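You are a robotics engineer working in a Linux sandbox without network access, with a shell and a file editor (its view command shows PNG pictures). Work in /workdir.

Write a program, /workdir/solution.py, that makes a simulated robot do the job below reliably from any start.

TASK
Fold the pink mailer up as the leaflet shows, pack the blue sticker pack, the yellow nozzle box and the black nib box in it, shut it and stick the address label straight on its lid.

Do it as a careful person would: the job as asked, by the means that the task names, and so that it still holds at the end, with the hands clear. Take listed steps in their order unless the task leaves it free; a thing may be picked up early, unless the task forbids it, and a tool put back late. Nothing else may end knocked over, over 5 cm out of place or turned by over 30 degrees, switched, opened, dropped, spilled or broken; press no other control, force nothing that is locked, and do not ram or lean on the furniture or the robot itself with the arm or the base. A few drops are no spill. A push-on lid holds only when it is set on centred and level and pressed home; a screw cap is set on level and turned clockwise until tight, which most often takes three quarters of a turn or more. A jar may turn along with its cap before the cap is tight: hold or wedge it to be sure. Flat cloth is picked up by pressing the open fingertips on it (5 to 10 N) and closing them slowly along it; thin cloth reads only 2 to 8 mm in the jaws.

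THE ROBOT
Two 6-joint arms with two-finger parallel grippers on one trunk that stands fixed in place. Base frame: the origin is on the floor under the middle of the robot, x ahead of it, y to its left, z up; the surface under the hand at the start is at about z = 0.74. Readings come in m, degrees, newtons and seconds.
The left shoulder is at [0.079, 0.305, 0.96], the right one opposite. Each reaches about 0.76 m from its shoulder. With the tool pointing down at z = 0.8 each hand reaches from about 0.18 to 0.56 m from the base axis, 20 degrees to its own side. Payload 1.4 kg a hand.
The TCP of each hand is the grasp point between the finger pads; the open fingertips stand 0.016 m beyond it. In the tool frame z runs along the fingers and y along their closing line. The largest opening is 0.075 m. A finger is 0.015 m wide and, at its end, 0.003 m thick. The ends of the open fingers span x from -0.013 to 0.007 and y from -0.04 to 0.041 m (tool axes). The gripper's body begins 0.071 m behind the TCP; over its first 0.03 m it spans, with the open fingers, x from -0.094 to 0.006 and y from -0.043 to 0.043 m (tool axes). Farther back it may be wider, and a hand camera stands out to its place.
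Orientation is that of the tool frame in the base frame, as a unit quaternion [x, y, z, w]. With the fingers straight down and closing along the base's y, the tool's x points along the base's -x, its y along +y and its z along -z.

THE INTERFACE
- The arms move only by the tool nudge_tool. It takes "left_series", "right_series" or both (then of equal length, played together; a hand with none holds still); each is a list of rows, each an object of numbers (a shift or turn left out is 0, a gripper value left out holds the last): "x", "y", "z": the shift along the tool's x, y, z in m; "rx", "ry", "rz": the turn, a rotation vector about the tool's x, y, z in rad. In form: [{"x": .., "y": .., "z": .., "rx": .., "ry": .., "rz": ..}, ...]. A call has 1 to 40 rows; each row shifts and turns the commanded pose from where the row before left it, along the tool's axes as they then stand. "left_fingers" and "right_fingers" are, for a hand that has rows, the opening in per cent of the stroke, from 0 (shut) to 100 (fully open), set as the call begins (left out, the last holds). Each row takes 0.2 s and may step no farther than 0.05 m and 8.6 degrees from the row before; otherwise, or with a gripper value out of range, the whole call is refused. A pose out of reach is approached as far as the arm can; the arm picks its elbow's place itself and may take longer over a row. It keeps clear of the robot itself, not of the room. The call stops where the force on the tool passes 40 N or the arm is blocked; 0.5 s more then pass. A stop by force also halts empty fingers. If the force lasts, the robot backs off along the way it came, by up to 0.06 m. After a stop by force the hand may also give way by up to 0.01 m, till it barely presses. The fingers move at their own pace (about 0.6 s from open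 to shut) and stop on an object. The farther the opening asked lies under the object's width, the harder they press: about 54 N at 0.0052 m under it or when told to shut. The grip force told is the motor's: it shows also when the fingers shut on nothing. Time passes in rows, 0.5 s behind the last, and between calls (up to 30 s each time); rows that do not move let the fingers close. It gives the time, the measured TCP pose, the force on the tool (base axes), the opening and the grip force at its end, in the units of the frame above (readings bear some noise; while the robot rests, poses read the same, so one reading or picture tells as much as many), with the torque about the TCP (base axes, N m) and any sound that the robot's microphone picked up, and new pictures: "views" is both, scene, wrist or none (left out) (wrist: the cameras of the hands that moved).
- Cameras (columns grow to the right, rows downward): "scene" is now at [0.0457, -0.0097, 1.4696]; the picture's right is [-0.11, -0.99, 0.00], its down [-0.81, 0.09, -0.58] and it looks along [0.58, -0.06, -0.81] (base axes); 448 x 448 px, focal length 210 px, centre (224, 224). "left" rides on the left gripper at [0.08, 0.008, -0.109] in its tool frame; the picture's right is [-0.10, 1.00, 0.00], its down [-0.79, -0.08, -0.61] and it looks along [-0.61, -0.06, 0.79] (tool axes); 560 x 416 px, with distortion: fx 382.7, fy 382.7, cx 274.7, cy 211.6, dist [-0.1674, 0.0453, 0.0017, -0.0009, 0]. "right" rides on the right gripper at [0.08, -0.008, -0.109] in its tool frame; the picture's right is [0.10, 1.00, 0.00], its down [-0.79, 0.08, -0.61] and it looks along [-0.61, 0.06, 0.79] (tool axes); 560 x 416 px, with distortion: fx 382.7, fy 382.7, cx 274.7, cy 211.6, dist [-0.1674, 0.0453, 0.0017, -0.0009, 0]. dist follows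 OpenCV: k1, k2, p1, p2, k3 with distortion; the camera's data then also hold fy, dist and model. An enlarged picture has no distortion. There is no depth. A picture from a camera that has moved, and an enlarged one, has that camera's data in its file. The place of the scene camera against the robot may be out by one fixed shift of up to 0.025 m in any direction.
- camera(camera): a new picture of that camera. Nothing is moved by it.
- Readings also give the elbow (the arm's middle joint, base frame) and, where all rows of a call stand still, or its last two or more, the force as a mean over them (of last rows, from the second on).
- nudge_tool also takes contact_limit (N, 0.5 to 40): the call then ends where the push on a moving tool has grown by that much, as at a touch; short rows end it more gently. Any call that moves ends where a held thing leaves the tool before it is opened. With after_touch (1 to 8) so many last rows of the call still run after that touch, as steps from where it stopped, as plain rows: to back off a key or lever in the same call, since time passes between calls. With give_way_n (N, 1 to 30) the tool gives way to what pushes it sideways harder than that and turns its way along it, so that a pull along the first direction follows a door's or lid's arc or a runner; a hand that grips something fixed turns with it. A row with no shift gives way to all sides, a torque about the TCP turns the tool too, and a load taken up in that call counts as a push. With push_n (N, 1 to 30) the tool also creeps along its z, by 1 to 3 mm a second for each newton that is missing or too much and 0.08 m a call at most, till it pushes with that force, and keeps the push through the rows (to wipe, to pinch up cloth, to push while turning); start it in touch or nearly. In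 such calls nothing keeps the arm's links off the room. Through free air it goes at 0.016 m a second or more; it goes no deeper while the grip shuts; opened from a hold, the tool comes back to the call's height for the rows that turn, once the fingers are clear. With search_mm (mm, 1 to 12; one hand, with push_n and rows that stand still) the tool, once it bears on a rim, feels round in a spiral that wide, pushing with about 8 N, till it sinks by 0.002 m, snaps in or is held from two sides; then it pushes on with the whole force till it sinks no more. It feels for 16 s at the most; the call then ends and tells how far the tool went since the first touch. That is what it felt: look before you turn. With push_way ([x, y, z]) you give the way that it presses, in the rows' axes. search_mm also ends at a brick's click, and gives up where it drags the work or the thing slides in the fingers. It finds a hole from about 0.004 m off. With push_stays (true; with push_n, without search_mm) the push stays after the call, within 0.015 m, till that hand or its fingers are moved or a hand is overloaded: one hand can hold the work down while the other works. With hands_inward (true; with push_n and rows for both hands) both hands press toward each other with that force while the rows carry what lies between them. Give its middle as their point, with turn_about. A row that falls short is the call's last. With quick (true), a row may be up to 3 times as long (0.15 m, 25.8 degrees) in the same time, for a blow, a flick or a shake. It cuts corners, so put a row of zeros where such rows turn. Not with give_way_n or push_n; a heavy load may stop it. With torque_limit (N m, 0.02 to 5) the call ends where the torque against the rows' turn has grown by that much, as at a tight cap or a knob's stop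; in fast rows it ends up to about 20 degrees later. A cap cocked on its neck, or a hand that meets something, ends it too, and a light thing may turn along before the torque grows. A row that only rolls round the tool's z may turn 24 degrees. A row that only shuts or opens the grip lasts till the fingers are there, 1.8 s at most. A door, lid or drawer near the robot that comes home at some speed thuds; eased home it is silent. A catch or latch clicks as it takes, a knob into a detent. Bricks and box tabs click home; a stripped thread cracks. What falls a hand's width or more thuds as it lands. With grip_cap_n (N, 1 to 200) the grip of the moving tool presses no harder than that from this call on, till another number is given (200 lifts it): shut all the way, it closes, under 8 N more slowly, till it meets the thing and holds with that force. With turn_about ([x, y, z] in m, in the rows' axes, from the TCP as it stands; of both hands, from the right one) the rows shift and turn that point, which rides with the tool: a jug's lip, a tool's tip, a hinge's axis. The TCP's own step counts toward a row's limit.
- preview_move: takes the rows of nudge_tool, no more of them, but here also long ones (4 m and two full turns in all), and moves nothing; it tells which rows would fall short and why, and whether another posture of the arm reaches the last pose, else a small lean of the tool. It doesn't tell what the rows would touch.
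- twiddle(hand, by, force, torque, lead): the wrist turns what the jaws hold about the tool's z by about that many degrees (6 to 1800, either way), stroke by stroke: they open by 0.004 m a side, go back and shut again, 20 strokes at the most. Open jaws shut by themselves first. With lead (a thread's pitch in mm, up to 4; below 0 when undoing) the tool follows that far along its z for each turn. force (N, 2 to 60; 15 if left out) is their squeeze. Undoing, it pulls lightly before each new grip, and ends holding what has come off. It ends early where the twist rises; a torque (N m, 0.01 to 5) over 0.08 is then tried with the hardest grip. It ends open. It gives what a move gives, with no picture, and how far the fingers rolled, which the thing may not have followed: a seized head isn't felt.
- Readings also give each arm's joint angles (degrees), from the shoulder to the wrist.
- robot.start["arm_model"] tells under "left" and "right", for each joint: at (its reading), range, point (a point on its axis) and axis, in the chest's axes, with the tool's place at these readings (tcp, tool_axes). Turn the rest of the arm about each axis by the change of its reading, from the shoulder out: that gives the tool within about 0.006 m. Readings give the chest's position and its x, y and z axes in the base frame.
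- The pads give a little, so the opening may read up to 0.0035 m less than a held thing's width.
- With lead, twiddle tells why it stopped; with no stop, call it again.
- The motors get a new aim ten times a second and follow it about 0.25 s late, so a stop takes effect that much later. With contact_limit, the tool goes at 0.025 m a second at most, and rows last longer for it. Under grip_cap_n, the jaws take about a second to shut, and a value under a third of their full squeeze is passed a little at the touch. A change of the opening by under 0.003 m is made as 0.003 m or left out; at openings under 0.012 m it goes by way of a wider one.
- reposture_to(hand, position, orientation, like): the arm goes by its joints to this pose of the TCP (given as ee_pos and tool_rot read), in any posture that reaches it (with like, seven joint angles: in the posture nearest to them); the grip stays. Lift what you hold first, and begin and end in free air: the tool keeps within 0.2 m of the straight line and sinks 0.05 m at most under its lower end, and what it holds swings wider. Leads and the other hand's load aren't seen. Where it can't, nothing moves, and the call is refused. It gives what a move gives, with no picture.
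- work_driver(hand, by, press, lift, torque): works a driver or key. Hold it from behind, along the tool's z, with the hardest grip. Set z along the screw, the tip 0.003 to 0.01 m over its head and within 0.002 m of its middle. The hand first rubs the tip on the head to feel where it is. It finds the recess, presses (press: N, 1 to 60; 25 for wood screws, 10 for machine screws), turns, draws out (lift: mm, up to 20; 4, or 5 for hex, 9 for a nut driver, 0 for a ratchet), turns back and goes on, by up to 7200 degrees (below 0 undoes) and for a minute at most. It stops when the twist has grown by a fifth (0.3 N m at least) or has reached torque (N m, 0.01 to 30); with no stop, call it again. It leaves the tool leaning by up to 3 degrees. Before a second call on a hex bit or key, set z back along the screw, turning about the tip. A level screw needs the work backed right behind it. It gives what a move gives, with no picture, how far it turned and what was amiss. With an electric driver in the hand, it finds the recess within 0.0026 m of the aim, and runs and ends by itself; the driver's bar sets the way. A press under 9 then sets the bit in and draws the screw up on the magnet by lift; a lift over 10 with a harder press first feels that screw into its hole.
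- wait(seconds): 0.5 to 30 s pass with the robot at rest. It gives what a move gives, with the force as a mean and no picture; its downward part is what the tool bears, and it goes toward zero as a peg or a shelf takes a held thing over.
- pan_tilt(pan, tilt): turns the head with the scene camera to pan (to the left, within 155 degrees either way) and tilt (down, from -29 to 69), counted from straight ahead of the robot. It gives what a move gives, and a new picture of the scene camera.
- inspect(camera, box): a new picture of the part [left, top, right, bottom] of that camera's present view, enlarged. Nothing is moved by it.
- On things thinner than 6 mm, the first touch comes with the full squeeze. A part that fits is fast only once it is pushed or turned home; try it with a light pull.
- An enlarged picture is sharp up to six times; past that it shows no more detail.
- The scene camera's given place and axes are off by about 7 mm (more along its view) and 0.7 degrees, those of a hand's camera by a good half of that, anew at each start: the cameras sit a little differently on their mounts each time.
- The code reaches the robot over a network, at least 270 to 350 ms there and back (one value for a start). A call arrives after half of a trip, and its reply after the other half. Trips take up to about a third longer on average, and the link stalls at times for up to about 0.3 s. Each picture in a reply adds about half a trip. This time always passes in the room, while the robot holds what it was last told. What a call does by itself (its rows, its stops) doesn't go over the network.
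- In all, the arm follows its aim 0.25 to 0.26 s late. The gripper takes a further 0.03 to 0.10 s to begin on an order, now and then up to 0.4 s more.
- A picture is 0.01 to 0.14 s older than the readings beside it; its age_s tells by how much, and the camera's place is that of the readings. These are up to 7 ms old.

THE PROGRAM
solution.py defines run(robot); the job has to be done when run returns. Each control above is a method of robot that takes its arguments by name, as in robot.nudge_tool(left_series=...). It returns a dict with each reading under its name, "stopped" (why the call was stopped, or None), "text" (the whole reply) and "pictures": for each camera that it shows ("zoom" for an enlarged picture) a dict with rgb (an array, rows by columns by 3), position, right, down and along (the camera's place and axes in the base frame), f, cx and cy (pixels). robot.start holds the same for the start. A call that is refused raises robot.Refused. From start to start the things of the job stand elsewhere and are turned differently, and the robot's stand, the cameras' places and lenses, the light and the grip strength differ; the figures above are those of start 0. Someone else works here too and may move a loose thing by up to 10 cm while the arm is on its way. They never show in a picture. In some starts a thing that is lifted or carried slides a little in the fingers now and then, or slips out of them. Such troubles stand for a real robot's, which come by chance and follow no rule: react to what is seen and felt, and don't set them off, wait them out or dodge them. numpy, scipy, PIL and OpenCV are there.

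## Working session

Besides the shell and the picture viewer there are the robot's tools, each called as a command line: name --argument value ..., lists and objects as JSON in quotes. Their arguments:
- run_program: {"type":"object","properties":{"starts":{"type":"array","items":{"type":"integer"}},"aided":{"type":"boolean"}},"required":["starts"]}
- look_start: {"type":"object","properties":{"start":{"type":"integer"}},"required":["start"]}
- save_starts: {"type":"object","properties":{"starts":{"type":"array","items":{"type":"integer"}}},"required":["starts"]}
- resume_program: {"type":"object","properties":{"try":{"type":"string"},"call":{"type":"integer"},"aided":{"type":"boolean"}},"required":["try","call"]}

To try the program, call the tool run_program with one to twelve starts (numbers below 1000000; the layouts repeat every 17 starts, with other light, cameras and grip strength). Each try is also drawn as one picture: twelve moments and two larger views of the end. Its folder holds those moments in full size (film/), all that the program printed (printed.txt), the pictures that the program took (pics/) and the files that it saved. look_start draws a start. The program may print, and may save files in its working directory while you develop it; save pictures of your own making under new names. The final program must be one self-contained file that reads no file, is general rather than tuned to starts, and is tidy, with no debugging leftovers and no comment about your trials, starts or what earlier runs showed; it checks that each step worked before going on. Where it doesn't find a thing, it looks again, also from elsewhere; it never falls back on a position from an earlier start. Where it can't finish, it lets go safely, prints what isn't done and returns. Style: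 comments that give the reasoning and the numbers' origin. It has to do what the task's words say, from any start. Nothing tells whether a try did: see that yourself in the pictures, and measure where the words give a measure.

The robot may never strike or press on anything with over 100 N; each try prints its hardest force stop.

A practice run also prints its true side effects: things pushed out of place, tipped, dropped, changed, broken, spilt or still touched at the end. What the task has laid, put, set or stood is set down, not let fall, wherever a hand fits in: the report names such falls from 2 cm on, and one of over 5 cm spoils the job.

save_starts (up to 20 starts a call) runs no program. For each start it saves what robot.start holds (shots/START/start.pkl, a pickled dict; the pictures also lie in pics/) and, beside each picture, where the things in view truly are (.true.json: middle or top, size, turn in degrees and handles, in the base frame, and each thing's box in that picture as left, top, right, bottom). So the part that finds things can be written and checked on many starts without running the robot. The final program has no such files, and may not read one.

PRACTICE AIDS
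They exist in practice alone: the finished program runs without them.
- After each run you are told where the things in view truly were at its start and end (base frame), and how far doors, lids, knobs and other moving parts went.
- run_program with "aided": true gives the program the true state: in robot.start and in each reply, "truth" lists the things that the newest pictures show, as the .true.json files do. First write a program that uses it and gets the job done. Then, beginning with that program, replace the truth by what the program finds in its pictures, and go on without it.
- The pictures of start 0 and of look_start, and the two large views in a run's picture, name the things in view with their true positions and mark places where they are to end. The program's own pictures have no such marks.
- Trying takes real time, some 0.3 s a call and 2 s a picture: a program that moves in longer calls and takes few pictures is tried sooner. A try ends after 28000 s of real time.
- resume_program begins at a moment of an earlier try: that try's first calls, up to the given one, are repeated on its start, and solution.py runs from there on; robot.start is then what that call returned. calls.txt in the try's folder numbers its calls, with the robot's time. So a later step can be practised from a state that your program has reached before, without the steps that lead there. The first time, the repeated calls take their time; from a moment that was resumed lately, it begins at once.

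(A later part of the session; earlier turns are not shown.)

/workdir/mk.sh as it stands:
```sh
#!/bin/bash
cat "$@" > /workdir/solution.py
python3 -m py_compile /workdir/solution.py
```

run_program --starts '[7,24]' --aided true

```text
start 7: the program ran to its end; ended at 86 s after 42 calls; force stops 0; side effects: mo box is still touched; picture: runs/021_start7/film.png
truly, at the start (base frame, m): pink mailer middle [0.413, -0.044, 0.741], turned -105.0 degrees; blue sticker pack middle [0.563, -0.487, 0.756], turned 86.0 degrees; pink mailer inside top [0.417, -0.046, 0.743], turned -105.0 degrees; yellow nozzle box middle [0.478, -0.48, 0.756], turned 86.0 degrees; black nib box middle [0.648, -0.494, 0.756], turned 86.0 degrees; address label middle [0.404, 0.274, 0.815], turned -82.0 degrees; pink mailer right inner wall middle [0.356, -0.253, 0.741], turned to 0.0 degrees (shut 90.0, open 0.0); label feeder middle [0.442, 0.279, 0.777], turned -82.0 degrees; pink mailer right wall top middle [0.366, -0.216, 0.741], turned to 0.0 degrees (shut 90.0, open 0.0); pink mailer right front ear middle [0.284, -0.143, 0.741], turned to -0.0 degrees (shut 90.0, open 0.0); pink mailer right outer wall middle [0.377, -0.179, 0.741], turned to 0.0 degrees (shut 90.0, open 0.0); pink mailer right back ear middle [0.474, -0.194, 0.741], turned to 0.0 degrees (shut 90.0, open 0.0); pink mailer left inner wall middle [0.469, 0.164, 0.741], turned to 0.0 degrees (shut 90.0, open 0.0); pink mailer left front ear middle [0.352, 0.105, 0.741], turned to -0.0 degrees (shut 90.0, open 0.0); pink mailer front wall middle [0.317, -0.019, 0.741], turned to 0.0 degrees (shut 90.0, open 0.0); pink mailer left wall top middle [0.459, 0.127, 0.741], turned to 0.0 degrees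 (shut 90.0, open 0.0)
truly, at the end (base frame, m): pink mailer middle [0.395, -0.098, 0.741], turned -94.0 degrees; pink mailer inside top [0.399, -0.099, 0.743], turned -94.0 degrees; address label middle [0.404, 0.274, 0.815], turned -82.0 degrees; pink mailer front wall middle [0.296, -0.092, 0.741], turned to 0.0 degrees (shut 90.0, open 0.0); pink mailer back wall middle [0.494, -0.104, 0.741], turned to 0.0 degrees (shut 90.0, open 0.0); pink mailer left front ear middle [0.305, 0.036, 0.742], turned to 0.0 degrees (shut 90.0, open 0.0); pink mailer right back ear middle [0.487, -0.204, 0.77], turned to 90.4 degrees (shut 90.0, open 0.0); pink mailer right outer wall middle [0.386, -0.237, 0.742], turned to 0.3 degrees (shut 90.0, open 0.0); pink mailer left back ear middle [0.499, -0.005, 0.77], turned to 90.7 degrees (shut 90.0, open 0.0); pink mailer left outer wall middle [0.403, 0.04, 0.742], turned to 0.0 degrees (shut 90.0, open 0.0); pink mailer right front ear middle [0.289, -0.221, 0.742], turned to 0.0 degrees (shut 90.0, open 0.0); pink mailer right wall top middle [0.384, -0.276, 0.742], turned to 0.1 degrees (shut 90.0, open 0.0); pink mailer lid middle [0.592, -0.111, 0.741], turned to -0.0 degrees (shut 90.0, open 0.0); pink mailer left wall top middle [0.406, 0.079, 0.742], turned to 0.1 degrees (shut 90.0, open 0.0); pink mailer right inner wall middle [0.381, -0.314, 0.742], turned to -0.0 degrees (shut 90.0, open 0.0); pink mailer left lid wing middle [0.6, 0.008, 0.742], turned to 0.0 degrees (shut 90.0, open 0.0)
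truly, parts that move: pink mailer right inner wall turns from 90 (shut) to 0 (open) degrees: 0 at the start, 0 to 0 on the way, -0 at the end; pink mailer right wall top turns from 90 (shut) to 0 (open) degrees: 0 at the start, 0 to 0.1 on the way, 0.1 at the end; pink mailer right front ear turns from 90 (shut) to 0 (open) degrees: -0 at the start, -0 to -0 on the way, 0 at the end; pink mailer right outer wall turns from 90 (shut) to 0 (open) degrees: 0 at the start, 0 to 0.3 on the way, 0.3 at the end; pink mailer right back ear turns from 90 (shut) to 0 (open) degrees: 0 at the start, 0 to 172 on the way, 90.4 at the end; pink mailer left inner wall turns from 90 (shut) to 0 (open) degrees: 0 at the start, 0 to 0 on the way, -0 at the end; pink mailer left front ear turns from 90 (shut) to 0 (open) degrees: -0 at the start, -0 to -0 on the way, 0 at the end; pink mailer front wall turns from 90 (shut) to 0 (open) degrees: 0 at the start, 0 to 5.8 on the way, 0 at the end

start 24: the program ran to its end; ended at 26 s after 14 calls; force stops 0; side effects: mo box is still touched; picture: runs/021_start24/film.png
truly, at the start (base frame, m): pink mailer middle [0.413, -0.045, 0.741], turned -105.0 degrees; blue sticker pack middle [0.563, -0.487, 0.756], turned 85.0 degrees; pink mailer inside top [0.417, -0.046, 0.743], turned -105.0 degrees; yellow nozzle box middle [0.478, -0.481, 0.756], turned 85.0 degrees; black nib box middle [0.648, -0.494, 0.756], turned 85.0 degrees; address label middle [0.404, 0.274, 0.815], turned -82.0 degrees; label feeder middle [0.442, 0.279, 0.777], turned -82.0 degrees; pink mailer left inner wall middle [0.469, 0.164, 0.741], turned to 0.0 degrees (shut 90.0, open 0.0); pink mailer left front ear middle [0.352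, 0.105, 0.741], turned to -0.0 degrees (shut 90.0, open 0.0); pink mailer left wall top middle [0.459, 0.127, 0.741], turned to 0.0 degrees (shut 90.0, open 0.0); pink mailer left outer wall middle [0.449, 0.09, 0.741], turned to 0.0 degrees (shut 90.0, open 0.0); order goods board middle [0.563, -0.487, 0.744], turned 85.0 degrees; pink mailer right inner wall middle [0.356, -0.253, 0.741], turned to 0.0 degrees (shut 90.0, open 0.0)
truly, at the end (base frame, m): pink mailer middle [0.394, -0.095, 0.741], turned -94.0 degrees; pink mailer inside top [0.398, -0.095, 0.743], turned -94.0 degrees; yellow nozzle box middle [0.478, -0.481, 0.756], turned 85.0 degrees; address label middle [0.404, 0.274, 0.815], turned -82.0 degrees; pink mailer left back ear middle [0.501, 0.027, 0.742], turned to 0.4 degrees (shut 90.0, open 0.0); pink mailer back wall middle [0.493, -0.102, 0.741], turned to 0.0 degrees (shut 90.0, open 0.0); pink mailer left wall top middle [0.406, 0.083, 0.742], turned to 0.2 degrees (shut 90.0, open 0.0); pink mailer left outer wall middle [0.403, 0.044, 0.742], turned to 0.0 degrees (shut 90.0, open 0.0); pink mailer left inner wall middle [0.409, 0.121, 0.742], turned to -0.0 degrees (shut 90.0, open 0.0); pink mailer right outer wall middle [0.384, -0.233, 0.742], turned to 0.1 degrees (shut 90.0, open 0.0); pink mailer right back ear middle [0.483, -0.23, 0.742], turned to 0.0 degrees (shut 90.0, open 0.0); pink mailer left lid wing middle [0.6, 0.01, 0.742], turned to 0.0 degrees (shut 90.0, open 0.0); pink mailer front wall middle [0.295, -0.088, 0.742], turned to 0.1 degrees (shut 90.0, open 0.0); pink mailer right wall top middle [0.382, -0.272, 0.742], turned to 0.1 degrees (shut 90.0, open 0.0); pink mailer lid middle [0.591, -0.108, 0.742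], turned to -0.0 degrees (shut 90.0, open 0.0); pink mailer right front ear middle [0.287, -0.217, 0.742], turned to 0.0 degrees (shut 90.0, open 0.0)
truly, parts that move: pink mailer left inner wall turns from 90 (shut) to 0 (open) degrees: 0 at the start, 0 to 0 on the way, -0 at the end; pink mailer left front ear turns from 90 (shut) to 0 (open) degrees: -0 at the start, -0 to -0 on the way, 0 at the end; pink mailer left wall top turns from 90 (shut) to 0 (open) degrees: 0 at the start, 0 to 0.2 on the way, 0.2 at the end; pink mailer left outer wall turns from 90 (shut) to 0 (open) degrees: 0 at the start, 0 to 0 on the way, 0 at the end; pink mailer right inner wall turns from 90 (shut) to 0 (open) degrees: 0 at the start, 0 to 0 on the way, 0 at the end; pink mailer right outer wall turns from 90 (shut) to 0 (open) degrees: 0 at the start, 0 to 0.1 on the way, 0.1 at the end; pink mailer right wall top turns from 90 (shut) to 0 (open) degrees: 0 at the start, 0 to 0.1 on the way, 0.1 at the end; pink mailer right back ear turns from 90 (shut) to 0 (open) degrees: 0 at the start, 0 to 0 on the way, 0 at the end
```

```bash
cd /workdir; ls; wc -l src/* dev/*.py; cat b.sh
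```

```text
__pycache__
b.sh
dev
geo.py
last.sh
mk.sh
mont.py
pics
res.py
runs
shots
solution.py
src
start0
state
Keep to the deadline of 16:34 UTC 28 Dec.
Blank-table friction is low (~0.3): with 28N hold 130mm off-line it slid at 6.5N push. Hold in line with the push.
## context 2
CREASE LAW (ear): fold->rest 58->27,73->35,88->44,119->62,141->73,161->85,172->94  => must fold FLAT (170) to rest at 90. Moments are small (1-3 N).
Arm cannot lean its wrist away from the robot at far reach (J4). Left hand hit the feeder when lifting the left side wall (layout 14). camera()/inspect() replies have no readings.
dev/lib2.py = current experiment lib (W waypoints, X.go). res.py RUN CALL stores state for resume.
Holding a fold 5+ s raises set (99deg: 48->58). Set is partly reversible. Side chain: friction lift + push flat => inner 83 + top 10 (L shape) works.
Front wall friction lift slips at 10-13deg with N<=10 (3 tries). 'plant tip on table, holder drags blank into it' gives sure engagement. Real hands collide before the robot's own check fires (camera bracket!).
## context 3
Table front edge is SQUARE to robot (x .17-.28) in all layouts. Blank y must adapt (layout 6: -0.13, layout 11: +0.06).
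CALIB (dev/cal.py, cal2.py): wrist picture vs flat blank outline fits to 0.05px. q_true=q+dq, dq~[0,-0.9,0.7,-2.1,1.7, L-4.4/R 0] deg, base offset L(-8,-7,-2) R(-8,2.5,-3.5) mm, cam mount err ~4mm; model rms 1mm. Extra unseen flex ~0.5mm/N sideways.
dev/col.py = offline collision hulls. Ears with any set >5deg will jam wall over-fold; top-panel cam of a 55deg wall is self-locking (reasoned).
  262 src/a_motion.py
   55 src/b_mailer.py
  228 src/d_fold.py
   48 dev/cal.py
   25 dev/cal2.py
   37 dev/col.py
  103 dev/dbg.py
   30 dev/e1.py
   20 dev/e2.py
   25 dev/e3.py
   41 dev/e4.py
   17 dev/e5.py
   63 dev/e6.py
   65 dev/e7.py
   17 dev/e8.py
   26 dev/e9.py
   31 dev/kin.py
   24 dev/lay.py
   81 dev/lib0.py
   43 dev/lib1.py
  123 dev/lib2.py
   57 dev/mock.py
   12 dev/ov.py
   18 dev/prim.py
   38 dev/rect.py
   21 dev/stiff.py
   27 dev/x1.py
 1537 total
#!/bin/bash
cd /workdir; ./mk.sh src/a_motion.py src/b_mailer.py dev/dbg.py src/d_fold.py dev/$1.py
```

```bash
cd /workdir; cat src/a_motion.py src/b_mailer.py
```

```text
import numpy as np
import cv2
from scipy.ndimage import map_coordinates
from scipy.optimize import least_squares
from scipy.spatial.transform import Rotation

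# All lengths are in mm, angles in degrees and forces in N. The world frame is the base frame
# lowered to the table top. The box frame has its origin under the middle of the mailer's floor,
# U to the right along the front wall, V toward the lid and Z up.
U, V, Z = np.eye(3)
ZERO = np.zeros(3)
TABLE = np.array([0.0, 0.0, 740.0])
LEFT, RIGHT = -1, 1                     # a side is the sign of its U coordinate
NAME = {LEFT: "left", RIGHT: "right"}
TIP = np.array([0.0, 0.0, 16.0])        # the fingertips in the tool frame
OPEN = 75.0


class Failed(Exception):
    """A step did not work and cannot be mended."""


def vec(*values):
    return np.array(values, float)


def sin(angle):
    return np.sin(np.radians(angle))


def cos(angle):
    return np.cos(np.radians(angle))


def wrap(angle, period=360.0):
    return (angle + period / 2) % period - period / 2


def cross(a, b):
    """The cross product along the last axis, several times quicker than numpy's for small arrays."""
    return a[..., [1, 2, 0]] * b[..., [2, 0, 1]] - a[..., [2, 0, 1]] * b[..., [1, 2, 0]]


def spin(rotvec):
    """The matrix of a rotation vector in radians."""
    return cv2.Rodrigues(np.asarray(rotvec, float))[0]


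def turn(axis, angle):
    return spin(np.radians(angle) * np.asarray(axis, float) / np.linalg.norm(axis))


def unspin(matrix):
    return Rotation.from_matrix(matrix).as_rotvec()


def tool(camera, *leans):
    """Fingers down with the hand camera toward `camera`; each (way, angle) tips the wrist that way."""
    rot = np.column_stack([camera, cross(-Z, camera), -Z])
    for way, angle in leans:
        rot = turn(cross(Z, way), angle) @ rot
    return rot


def finger(rot, way, gap):
    """The inner edge, in the tool frame, of the tip of the finger that lies toward `way`."""
    return TIP + np.sign(rot[:, 1] @ way) * gap / 2 * V


class Frame:
    """A place and a turn on the table. Yaw 0 is square to the robot, with V pointing ahead."""

    def __init__(self, x, y, yaw):
        self.origin, self.yaw = vec(x, y, 0), yaw
        self.rot = turn(Z, yaw - 90)

    def world(self, points):
        return np.asarray(points) @ self.rot.T + self.origin

    def local(self, points):
        return (np.asarray(points) - self.origin) @ self.rot

    def pose(self, place, rot, force=ZERO, point=TIP):
        return Pose(self.world(place), self.rot @ rot, self.rot @ force, point)


class Pose:
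    """The tool's `point` at `place`, turned by `rot` and pushing with `force`, in the world frame."""

    def __init__(self, place, rot, force=ZERO, point=TIP):
        self.place, self.rot, self.force, self.point = place, rot, force, point

    def at(self, point):
        return self.place + self.rot @ (point - self.point)

    def moved(self, shift=ZERO, force=ZERO):
        return Pose(self.place + shift, self.rot, force, self.point)

    def toward(self, other, share):
        start = self.at(other.point)
        return Pose(start + share * (other.place - start),
                    spin(share * unspin(other.rot @ self.rot.T)) @ self.rot,
                    self.force + share * (other.force - self.force), other.point)


class Arm:
    """One arm: its kinematics, how it truly stands against its readings, and its last command."""

    JOINTS = [0, 1, 3, 4, 5, 6]         # the third of the seven listed joints is fixed
    # N mm per radian, measured by pressing on the table. Commanding the deflection that a force
    # causes lets a soft arm push with a known force and keep its fingertip in place.
    STIFFNESS = 1000 * vec(270, 430, 270, 18, 18, 11)

    def __init__(self, start, side):
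        self.name = NAME[side]
        model = start["arm_model"][self.name]
        chest, axes = 1000 * np.array(start["chest position"]) - TABLE, np.array(start["chest axes"])
        self.home = np.radians(model["at"])[self.JOINTS]
        self.low, self.high = np.radians(model["range"])[self.JOINTS].T
        self.points = 1000 * np.array(model["point"])[self.JOINTS] @ axes + chest
        self.axes = np.array(model["axis"])[self.JOINTS] @ axes
        self.axes /= np.linalg.norm(self.axes, axis=1, keepdims=True)
        self.tcp = 1000 * np.array(model["tcp"]) @ axes + chest
        self.rot = spin(unspin((np.array(model["tool_axes"]) @ axes).T))
        self.offsets = np.zeros(6)      # true joint angles less the read ones
        self.shift = np.zeros(3)        # true place of the shoulder less the modelled one
        self.mount = np.zeros(6)        # the hand camera's error on its mount: shift, rotation vector
        self.read(start)
        self.rebase()

    def read(self, reply):
        self.joints = np.radians(reply[self.name + "_joint angles"])[self.JOINTS]
        self.reading = (1000 * np.array(reply[self.name + "_ee_pos"]) - TABLE,
                        Rotation.from_quat(reply[self.name + "_tool_rot"]).as_matrix())
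        self.gap = 1000 * reply[self.name + "_finger_gap"]
        self.force = np.array(reply[self.name + "_force"])

    def rebase(self):
        """After a stop the robot's command is the pose that it has reached."""
        self.command, self.aim, self.seed = self.reading, self.here(), self.joints + self.offsets

    def chain(self, joints):
        """The TCP, the tool's rotation, and a point and the axis of each joint."""
        rot, shift, points, axes = np.eye(3), ZERO, np.empty((6, 3)), np.empty((6, 3))
        for i in range(6):
            points[i], axes[i] = rot @ self.points[i] + shift, rot @ self.axes[i]
            step = spin(axes[i] * (joints[i] - self.home[i]))
            rot, shift = step @ rot, step @ (shift - points[i]) + points[i]
        return rot @ self.tcp + shift, rot @ self.rot, points, axes

    def true_pose(self, joints, reading):
        """The read pose, corrected by what the joint offsets do to the model."""
        place, rot = self.chain(joints)[:2]
        true_place, true_rot = self.chain(joints + self.offsets)[:2]
        return reading[0] + true_place - place + self.shift, true_rot @ rot.T @ reading[1]

    def here(self, point=TIP):
        place, rot = self.true_pose(self.joints, self.reading)
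        return Pose(place + rot @ point, rot, ZERO, point)

    def solve(self, pose, seed=None, margin=1.0):
        """True joint angles for a pose, `margin` degrees inside their limits, and the miss in mm."""
        joints = self.seed if seed is None else seed
        target, room = pose.at(ZERO) - self.shift, np.radians(margin)
        for _ in range(40):
            place, rot, points, axes = self.chain(joints)
            error = np.r_[target - place, 200 * unspin(pose.rot @ rot.T)]
            if np.linalg.norm(error) < 0.02:
                break
            jacobian = np.r_[cross(axes, place - points).T, 200 * axes.T]
            step = jacobian.T @ np.linalg.solve(jacobian @ jacobian.T + 50 * np.eye(6), error)
            joints = np.clip(joints + step / max(1, np.abs(step).max() / 0.4),
                             self.low + self.offsets + room, self.high + self.offsets - room)
        return joints, np.linalg.norm(error)

    def order(self, pose):
        """The pose to command, in the robot's own terms, so that the tool truly gets to `pose`."""
        self.seed, self.miss = self.solve(pose)
        points, axes = self.chain(self.seed)[2:]
        bend = cross(axes, pose.place - self.shift - points) @ pose.force / self.STIFFNESS
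        return self.chain(np.clip(self.seed - self.offsets + bend, self.low + 0.01, self.high - 0.01))[:2]


class Rig:
    """Both arms and the cameras, moved through lists of poses."""

    def __init__(self, robot):
        self.robot = robot
        self.arm = {side: Arm(robot.start, side) for side in NAME}
        self.reply = robot.start
        self.heard = ""

    def take(self, reply):
        self.reply = reply
        self.heard += reply["text"]
        for arm in self.arm.values():
            arm.read(reply)
        return reply

    def rows(self, ways, step):
        """Commands for each hand along its way; the hands reach their n-th poses together."""
        commands = {side: [self.arm[side].command] for side in ways}
        for i in range(max(map(len, ways.values()))):
            legs = {side: (self.arm[side].aim, way[min(i, len(way) - 1)]) for side, way in ways.items()}
            count = 1
            for a, b in legs.values():
                length = max(np.linalg.norm(b.at(p) - a.at(p)) for p in (ZERO, b.point))
                angle = np.degrees(np.linalg.norm(unspin(b.rot @ a.rot.T)))
                # Forces are ramped by 5 N a row, so that the arm does not ring.
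                count = max(count, length / step, angle / 7.5, np.linalg.norm(b.force - a.force) / 5)
            count = int(np.ceil(count - 1e-6))
            for k in range(1, count + 1):
                for side, (a, b) in legs.items():
                    commands[side].append(self.arm[side].order(a.toward(b, k / count)))
                    self.arm[side].aim = b
        rows = {side: [] for side in ways}
        for k in range(len(commands[side]) - 1):
            legs = {side: (*c[k], c[k + 1][0] - c[k][0], unspin(c[k][1].T @ c[k + 1][1]))
                    for side, c in commands.items()}
            # A row may step 50 mm and 8.6 degrees (0.15 rad) at most.
            parts = int(max(max(np.linalg.norm(d) / 49, np.linalg.norm(w) / 0.147)
                            for _, _, d, w in legs.values())) + 1
            for side, (_, rot, shift, twist) in legs.items():
                for j in range(parts):
                    local = (rot @ spin(twist * j / parts)).T @ shift / 1000
                    rows[side].append(np.r_[local, twist] / parts)
        return rows

    def go(self, ways, step=45.0, gaps=None, hold=0, views=None, **options):
        """Move along `ways` (side: a pose or a list of them) at `step` mm a row, then rest `hold` rows.

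        `gaps` (side: opening) are set as the move begins. Returns whether the move ran to its end.
        """
        ways = {side: way if isinstance(way, list) else [way] for side, way in ways.items()}
        rows = {side: r + [np.zeros(6)] * hold for side, r in self.rows(ways, step).items()}
        total = len(next(iter(rows.values())))
        for first in range(0, total, 40):
            call = dict(options, views=views) if views and first + 40 >= total else dict(options)
            for side, series in rows.items():
                arm, series = self.arm[side], series[first:first + 40]
                call[arm.name + "_series"] = [dict(zip(("x", "y", "z", "rx", "ry", "rz"), map(float, row)))
                                              for row in series]
                if gaps and side in gaps:
                    call[arm.name + "_fingers"] = float(np.clip(100 * gaps[side] / OPEN, 0, 100))
                for row in series:
                    place, rot = arm.command
                    arm.command = place + rot @ (1000 * row[:3]), rot @ spin(row[3:])
            reply = self.take(self.robot.nudge_tool(**call))
            short = [side for side in rows if reply["stopped"] or NAME[side] + " hand out of reach" in reply["text"]]
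            for side in short:
                self.arm[side].rebase()
            if short:
                return False
        return True

    def move(self, side, way, step=45.0, gap=None, **options):
        return self.go({side: way}, step, None if gap is None else {side: gap}, **options)

    def grip(self, side, gap, hold=3, **options):
        """Set the opening without moving. Returns the opening reached."""
        self.move(side, self.arm[side].aim, gap=gap, hold=hold, **options)
        return self.arm[side].gap


# The blank's die line, measured in pictures: for each panel its parent, its crease (a point and the
# way in which the panel runs out from it) and its outline. Side panels are given for the right side.
CARD = 3.0
MIDDLE_PANELS = {
    "floor": (None, None, None, [(-103, -64), (103, -64), (103, 64), (-103, 64)]),
    "front": ("floor", (0, -64), (0, -1), [(-100, -135), (100, -135), (100, -64), (-100, -64)]),
    "back": ("floor", (0, 64), (0, 1), [(-100, 64), (100, 64), (100, 135), (-100, 135)]),
    "lid": ("back", (0, 135), (0, 1), [(-92.5, 135), (92.5, 135), (92.5, 260), (-92.5, 260)]),
    "tuck": ("lid", (0, 260), (0, 1), [(-87.7, 260), (87.7, 260), (87.7, 305.5), (82, 319.6), (67.7, 325.5),
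                                       (-67.7, 325.5), (-82, 319.6), (-87.7, 305.5)]),
}
SIDE_PANELS = {
    "front ear": ("front", (100, 0), (1, 0), [(100, -134), (135, -131), (159.5, -117), (159.5, -66), (100, -66)]),
    "back ear": ("back", (100, 0), (1, 0), [(100, 66), (159.5, 66), (159.5, 117), (135, 131), (100, 134)]),
    "outer": ("floor", (103, 0), (1, 0), [(103, -65), (174.3, -65), (174.3, 65), (103, 65)]),
    "top": ("outer", (174.3, 0), (1, 0), [(174.3, -61), (181, -61), (181, 61), (174.3, 61)]),
    "inner": ("top", (181, 0), (1, 0), [(181, -61), (249.4, -58), (249.4, 58), (181, 61)]),
    "wing": ("lid", (92.5, 0), (1, 0), [(92.5, 136), (112, 141), (130, 154), (144, 171), (154.5, 190),
                                        (154.5, 232), (92.5, 253)]),
}


def panel_table():
    """Panels by name, or by (name, side): parent, crease point, crease axis, outline."""
    table = {}
    for side, panels in ((None, MIDDLE_PANELS), (LEFT, SIDE_PANELS), (RIGHT, SIDE_PANELS)):
        mirror = vec(side or 1, 1, 1)
        for name, (parent, point, way, outline) in panels.items():
            corners = np.column_stack([outline, np.zeros(len(outline))]) * mirror
            crease = (vec(*point, CARD / 2) * mirror, cross(vec(*way, 0) * mirror, Z)) if parent else (None, None)
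            table[(name, side) if side else name] = ((parent, side) if parent in SIDE_PANELS else parent,
                                                     *crease, corners[::side or 1])
    return table


PANELS = panel_table()


def fold(angles):
    """Rotation and shift of each panel in the box frame when the creases stand at `angles`."""
    placed = {"floor": (np.eye(3), ZERO)}
    for key, (parent, point, axis, _) in PANELS.items():
        if parent:
            rot, shift = placed[parent]
            bend = turn(axis, angles.get(key, 0.0))
            placed[key] = rot @ bend, shift + rot @ (point - bend @ point)
    return placed


def slabs(angles):
    """The corners of each panel's two faces in the box frame."""
    return {key: np.r_[PANELS[key][3], PANELS[key][3] + CARD * Z] @ rot.T + shift
            for key, (rot, shift) in fold(angles).items()}
```

```bash
cd /workdir; cat src/d_fold.py
```

```text
class Hands:
    """Moves that all steps share. Places are in the box frame."""

    def at(self, place, rot, force=ZERO, point=TIP):
        return self.box.pose(vec(*place), rot, force, point)

    def felt(self, side):
        """Where the point that the hand was last aimed by has got to."""
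        arm = self.rig.arm[side]
        return self.box.local(arm.here(arm.aim.point).place)

    def way_to(self, side, pose, height):
        """Straight up to `height`, across and down to `pose`."""
        now = self.rig.arm[side].aim
        rise = [p.moved(max(0.0, height - p.at(TIP)[2]) * Z) for p in (now, pose)]
        return rise + [pose]

    def hop(self, poses, height, gaps=None, **options):
        return self.rig.go({side: self.way_to(side, pose, height) for side, pose in poses.items()},
                           gaps=gaps, **options)

    def unload(self, side):
        """End a push before the hand leaves, or its sprung-back arm would drag the card."""
        return self.rig.move(side, self.rig.arm[side].aim.moved())

    def take_stand(self, side, pose, place, rot, force, height):
        """This hand goes to `pose`; the other holds the card down at `place` with its shut fingertips."""
        self.hop({side: pose, -side: self.at((*place, 14), rot)}, height, {side: 40, -side: 0})
        self.press(-side, place, rot, force)

    def press(self, side, place, rot, force):
        self.rig.move(side, [self.at((*place, CARD), rot), self.at((*place, CARD), rot, -force * Z)], 6)


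class Folding(Hands):
    """Steps 2 to 5 of the leaflet."""

    def lift_edge(self, side, edge, inward, length, rot, push, top, gap):
        """Raise a flat flap by friction: a fingertip is pushed against its edge and led along its arc."""
        edge, point = vec(*edge, 0), finger(rot, -inward, gap)
        self.rig.move(side, self.at(edge - 10 * inward + 15 * Z, rot, ZERO, point), gap=gap)
        self.rig.move(side, self.at(edge - 10 * inward, rot, -6 * Z, point), 5, hold=1)
        table = self.felt(side)[2] * Z
        self.st('touch', side) #dbg
        self.rig.move(side, [self.at(edge - 8 * inward + table, rot, inward - Z, point),
                             self.at(edge + 4 * inward + table, rot, 4 * inward - 1.5 * Z, point),
                             self.at(edge + 4 * inward + table, rot, 6 * inward - 2 * Z, point)], 3, hold=1)
        self.st('edge', side) #dbg
        start = self.felt(side) * (U + V) + table
        holder = self.rig.arm[-side].aim

        def arc(angle):
            radial, up = cos(angle) * inward - sin(angle) * Z, sin(angle) * inward + cos(angle) * Z
            return {side: self.at(start + length * (inward - radial), rot,
                                  push * radial + min(angle / 5, push / 4) * up - Z, point),
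                    -side: holder.moved(force=holder.force - max(0, push - 7) * cos(angle) * self.box.rot @ inward)}
        for angles in ([0], [3, 6, 9, 12], [15, 18, 22, 26], range(32, top + 1, 6)):
            self.rig.go({s: [arc(a)[s] for a in angles] for s in NAME})
            self.st(angles[-1], side, -side) #dbg
            if np.linalg.norm(self.felt(side) - self.box.local(arc(angles[-1])[side].place)) > 18:
                break
        else:
            angles = None
        self.rig.go({side: self.rig.arm[side].aim.moved(self.box.rot @ (5 * Z - 25 * inward)), -side: holder}, 10)
        return angles is None

    def fold_flat(self, side, crease, inward, length, rot, radius, hold):
        """Push a half raised flap over until it lies on the card: only then does it rest upright."""
        crease = vec(*crease, CARD)

        def on_arc(angle):
            return self.at(crease + radius * (sin(angle) * Z - cos(angle) * inward), rot)
        self.rig.move(side, [self.at(crease - (length + 14) * inward + length * Z, rot),
                             self.at(crease - (length + 10) * inward + 9 * Z, rot)], 25, gap=0)
        self.st('before', side) #dbg
        self.rig.move(side, [on_arc(a) for a in range(20, 170, 12)]
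                      + [self.at(crease + radius * inward + 4 * Z, rot, -8 * Z)], 12, hold=hold)
        self.st('flat', side, -side) #dbg
        self.rig.move(side, [on_arc(a) for a in (150, 120, 90)] + [self.at(crease - 30 * inward + radius * Z, rot),
                                                                     self.at(crease - 30 * inward + 95 * Z, rot)], 25)
        self.st('rest', side) #dbg

    def square_blank(self, target):
        """Two fingertips on the side walls slide and turn the blank."""
        way = turn(Z, -wrap(self.box.yaw - target.yaw) / 2) @ U
        rot = {s: target.rot @ tool(-V, (s * U, 12), (-V, 8)) for s in NAME}
        self.hop({s: Pose(self.box.world(s * 135 * way + 14 * Z), rot[s]) for s in NAME}, 150, {LEFT: 0, RIGHT: 0})
        shares = np.linspace(0, 1, 6)
        frames = [Frame(*(self.box.origin + k * (target.origin - self.box.origin))[:2],
                        self.box.yaw + k * wrap(target.yaw - self.box.yaw)) for k in shares]
        spots = {s: [f.world(s * 135 * way + CARD * Z) for f in frames] for s in NAME}
        drag = {s: (p[-1] - p[0]) / max(10, np.linalg.norm(p[-1] - p[0])) for s, p in spots.items()}
        self.rig.go({s: [Pose(p[0], rot[s]), Pose(p[0], rot[s], -9 * Z)] for s, p in spots.items()}, 6)
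        aims = {s: p[-1] for s, p in spots.items()}
        slip = {s: (self.rig.arm[s].here().place - p[0]) * (U + V) for s, p in spots.items()}
        self.rig.go({s: [Pose(q, rot[s], 3 * drag[s] - 7 * Z) for q in p[1:]] for s, p in spots.items()}, 15)
        for _ in range(2):
            # The fingertips stick to the card, so what they lag is what the card lags.
            lag = {s: (spots[s][-1] + slip[s] - self.rig.arm[s].here().place) * (U + V) for s in NAME}
            self.st('lag', LEFT, RIGHT) #dbg
            if max(map(np.linalg.norm, lag.values())) > 4:
                aims = {s: aims[s] + lag[s] for s in NAME}
                self.rig.go({s: Pose(aims[s], rot[s], 3 * drag[s] - 7 * Z) for s in NAME}, 8)
        ends = {s: self.rig.arm[s].here().place * (U + V) + CARD * Z for s in NAME}
        self.rig.go({s: [Pose(p, rot[s], -7 * Z), Pose(p, rot[s]), Pose(p + 30 * Z, rot[s])] for s, p in ends.items()}, 12)
        self.box = target

    def crease_back_ear(self, side):
        out = side * U
        rot = tool(-V, (out, 12), (-V, 5))
        self.take_stand(side, self.at((side * 160, 92, 40), rot), (-side * 25, 45), tool(-V, (-out, 22), (-V, 22)), 24, 100)
        self.st('hold', -side) #dbg
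        if not self.lift_edge(side, (side * 159.5, 92), -out, 60, rot, 9, 62, 40):
            raise Failed("the back ear did not lift")
        self.fold_flat(side, (side * 100, 92), -out, 60, tool(-V, (out, 12), (-V, 10)), 40, 0)
        self.hint({('back ear', side): 95}) #dbg
        self.unload(-side)

    def fold_front(self, side, push, tilt):
        out = side * U
        rot = tool(out, (out, 12), (-V, tilt))
        hold = tool(-out, (-out, 35))
        self.take_stand(side, self.at((side * 30, -130, 40), rot), (-side * 5, 15), hold, 26, 100)
        self.st('hold', -side) #dbg
        if not self.lift_edge(side, (side * 30, -135), V, 71, rot, push, 56, 40):
            raise Failed("the front wall did not lift")
        self.unload(-side)
        self.hop({-side: self.at((-side * 55, 30, 14), hold)}, 14)
        self.press(-side, (-side * 55, 30), hold, 26)
        self.fold_flat(side, (side * 75, -64), V, 71, tool(out, (out, 25)), 48, 0)
        self.hint({'front': 92}) #dbg
        self.unload(-side)

    def sweep(self, side, crease, along, inward, rot, radius, gap, squeeze, hold):
        """Fold a flap flat in the air. It runs out `along` from the crease and is to turn `inward`."""
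        point = finger(rot, inward, gap)
        arc = [self.at(crease + radius * (cos(a) * along + sin(a) * inward), rot, ZERO, point)
               for a in range(-20, 161, 15)]
        self.rig.move(side, arc, 12)
        self.st('swept', side, -side) #dbg
        self.rig.move(side, self.at(crease - radius * along + 2 * inward, rot), 5, gap=0, hold=hold, grip_cap_n=squeeze)
        self.st('clamped', side, -side) #dbg

    def fold_front_ear(self, side):
        out = side * U
        rot, hold = tool(out, (out, 30)), tool(-out, (-out, 30))
        self.rig.go({-side: self.way_to(-side, self.at((-side * 62, -64, 48), hold), 110),
                     side: self.way_to(side, self.at((side * 136, -82, 42), rot, ZERO, finger(rot, V, 52)), 110)},
                    gaps={side: 52, -side: 50})
        self.rig.grip(-side, 0, grip_cap_n=40)
        self.st('wall held', -side) #dbg
        self.sweep(side, vec(side * 100, -64, 42), out, V, rot, 36, 52, 12, 2)
        self.rig.move(side, self.at((side * 64, -62, 42), rot), gap=52, hold=2)
        self.rig.move(side, [self.at((side * 64, -62, 100), rot)], 20)
        self.rig.grip(-side, 50)
        self.hint({('front ear', side): 95}) #dbg
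        self.st('ear', side) #dbg

    def raise_side(self, side):
        out = side * U
        rot, hold = tool(-V, (out, 12)), tool(-V, (-V, 15), (-out, 18))
        self.take_stand(side, self.at((side * 250, 0, 40), rot), (-side * 12, -5), hold, 24, 130)
        self.st('hold', -side) #dbg
        if not self.lift_edge(side, (side * 249.4, 0), -out, 72, rot, 9, 62, 40):
            raise Failed("the side wall did not lift")
        rot = tool(-V, (out, 25))
        self.rig.move(side, [self.at((side * 258, 0, 60), rot), self.at((side * 252, 0, 10), rot)], 25, gap=0)
        self.st('before', side) #dbg
        self.rig.move(side, [self.at((side * (103 + 118 * cos(a)), 0, 118 * sin(a)), rot) for a in range(10, 61, 10)], 15)
        self.st(60, side, -side) #dbg
        self.rig.move(side, [self.at((side * (103 + 118 * cos(a)), 0, 118 * sin(a)), rot) for a in range(70, 101, 10)]
                      + [self.at((side * 62, 0, 100), rot)], 15)
        self.st(110, side, -side) #dbg
        self.rig.move(side, [self.at((side * 110, 0, 118), rot), self.at((side * 170, 0, 105), rot),
                             self.at((side * 200, 0, 105), rot), self.at((side * 200, 0, 160), rot)], 25)
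        self.hint({('outer', side): 40, ('top', side): 10, ('inner', side): 35}) #dbg
        self.st('rest', side) #dbg
        self.unload(-side)

    def raise_back(self, side):
        """Pinch the back ear, swing the wall up by it and keep holding the box by it."""
        out = side * U
        hold = tool(-V, (-V, 22), (-out, 12))

        def on_ear(angle, force=ZERO):
            return self.at((side * 98, 64 + 40 * cos(angle) - 39 * sin(angle), 1.5 + 40 * sin(angle) + 39 * cos(angle)),
                           tool(-V, (-V, 10 + 0.36 * angle)), force)
        self.take_stand(side, on_ear(0), (-side * 30, -7), hold, 22, 150)
        self.rig.grip(side, 0, grip_cap_n=12)
        self.st('ear held', side, -side) #dbg
        for first in (0, 30): 
            self.rig.move(side, [on_ear(a) for a in range(first + 6, first + 31, 6)])
            self.hint({'back': first + 30}) #dbg
            self.st(first + 30, side, -side) #dbg
        self.rig.move(side, [on_ear(a) for a in (66, 72, 78, 83, 88)])
        self.rig.grip(side, 0, grip_cap_n=200)
        self.rig.move(side, on_ear(88, -4 * Z))
        self.hint({'back': 88}) #dbg
        self.st('up', side, -side) #dbg
        self.unload(-side)

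    def roll_side(self, side):
        out, v = side * U, -20

        def rot(tilt):
            return tool(-V, (-V, 23), (out, tilt))

        def inner(a, z, tilt, gap=70):
            return self.at((side * (103 - a), v, z), rot(tilt), ZERO, finger(rot(tilt), -out, gap))

        def outer(tilt, gap):
            return self.at((side * 104.5, v, 28), rot(tilt), ZERO, finger(rot(tilt), out, gap))
        self.hop({side: inner(-95, 95, 25)}, 160, {side: 70})
        self.st('ready', side, -side) #dbg
        self.hint({(k, side): 90 for k in ('outer', 'top', 'inner')}) #dbg
        self.rig.move(side, [inner(-45, 108, 35), inner(0, 118, 45), inner(25, 112, 45)], 15)
        self.st('up', side, -side) #dbg
        self.rig.move(side, [inner(42, 98, 45), inner(49, 78, 45)], 10)
        self.st('L', side, -side) #dbg
        self.shot('L') #dbg
        for tilt, gap in ((35, 62), (24, 46), (12, 27), (0, 0)):
            self.rig.move(side, outer(tilt, max(gap, 10)), gap=gap, hold=1, grip_cap_n=20)
            self.st(tilt, side, -side) #dbg
        self.rig.grip(side, 0, grip_cap_n=200)
        self.st('squeezed', side, -side) #dbg
        self.shot('rolled') #dbg
```

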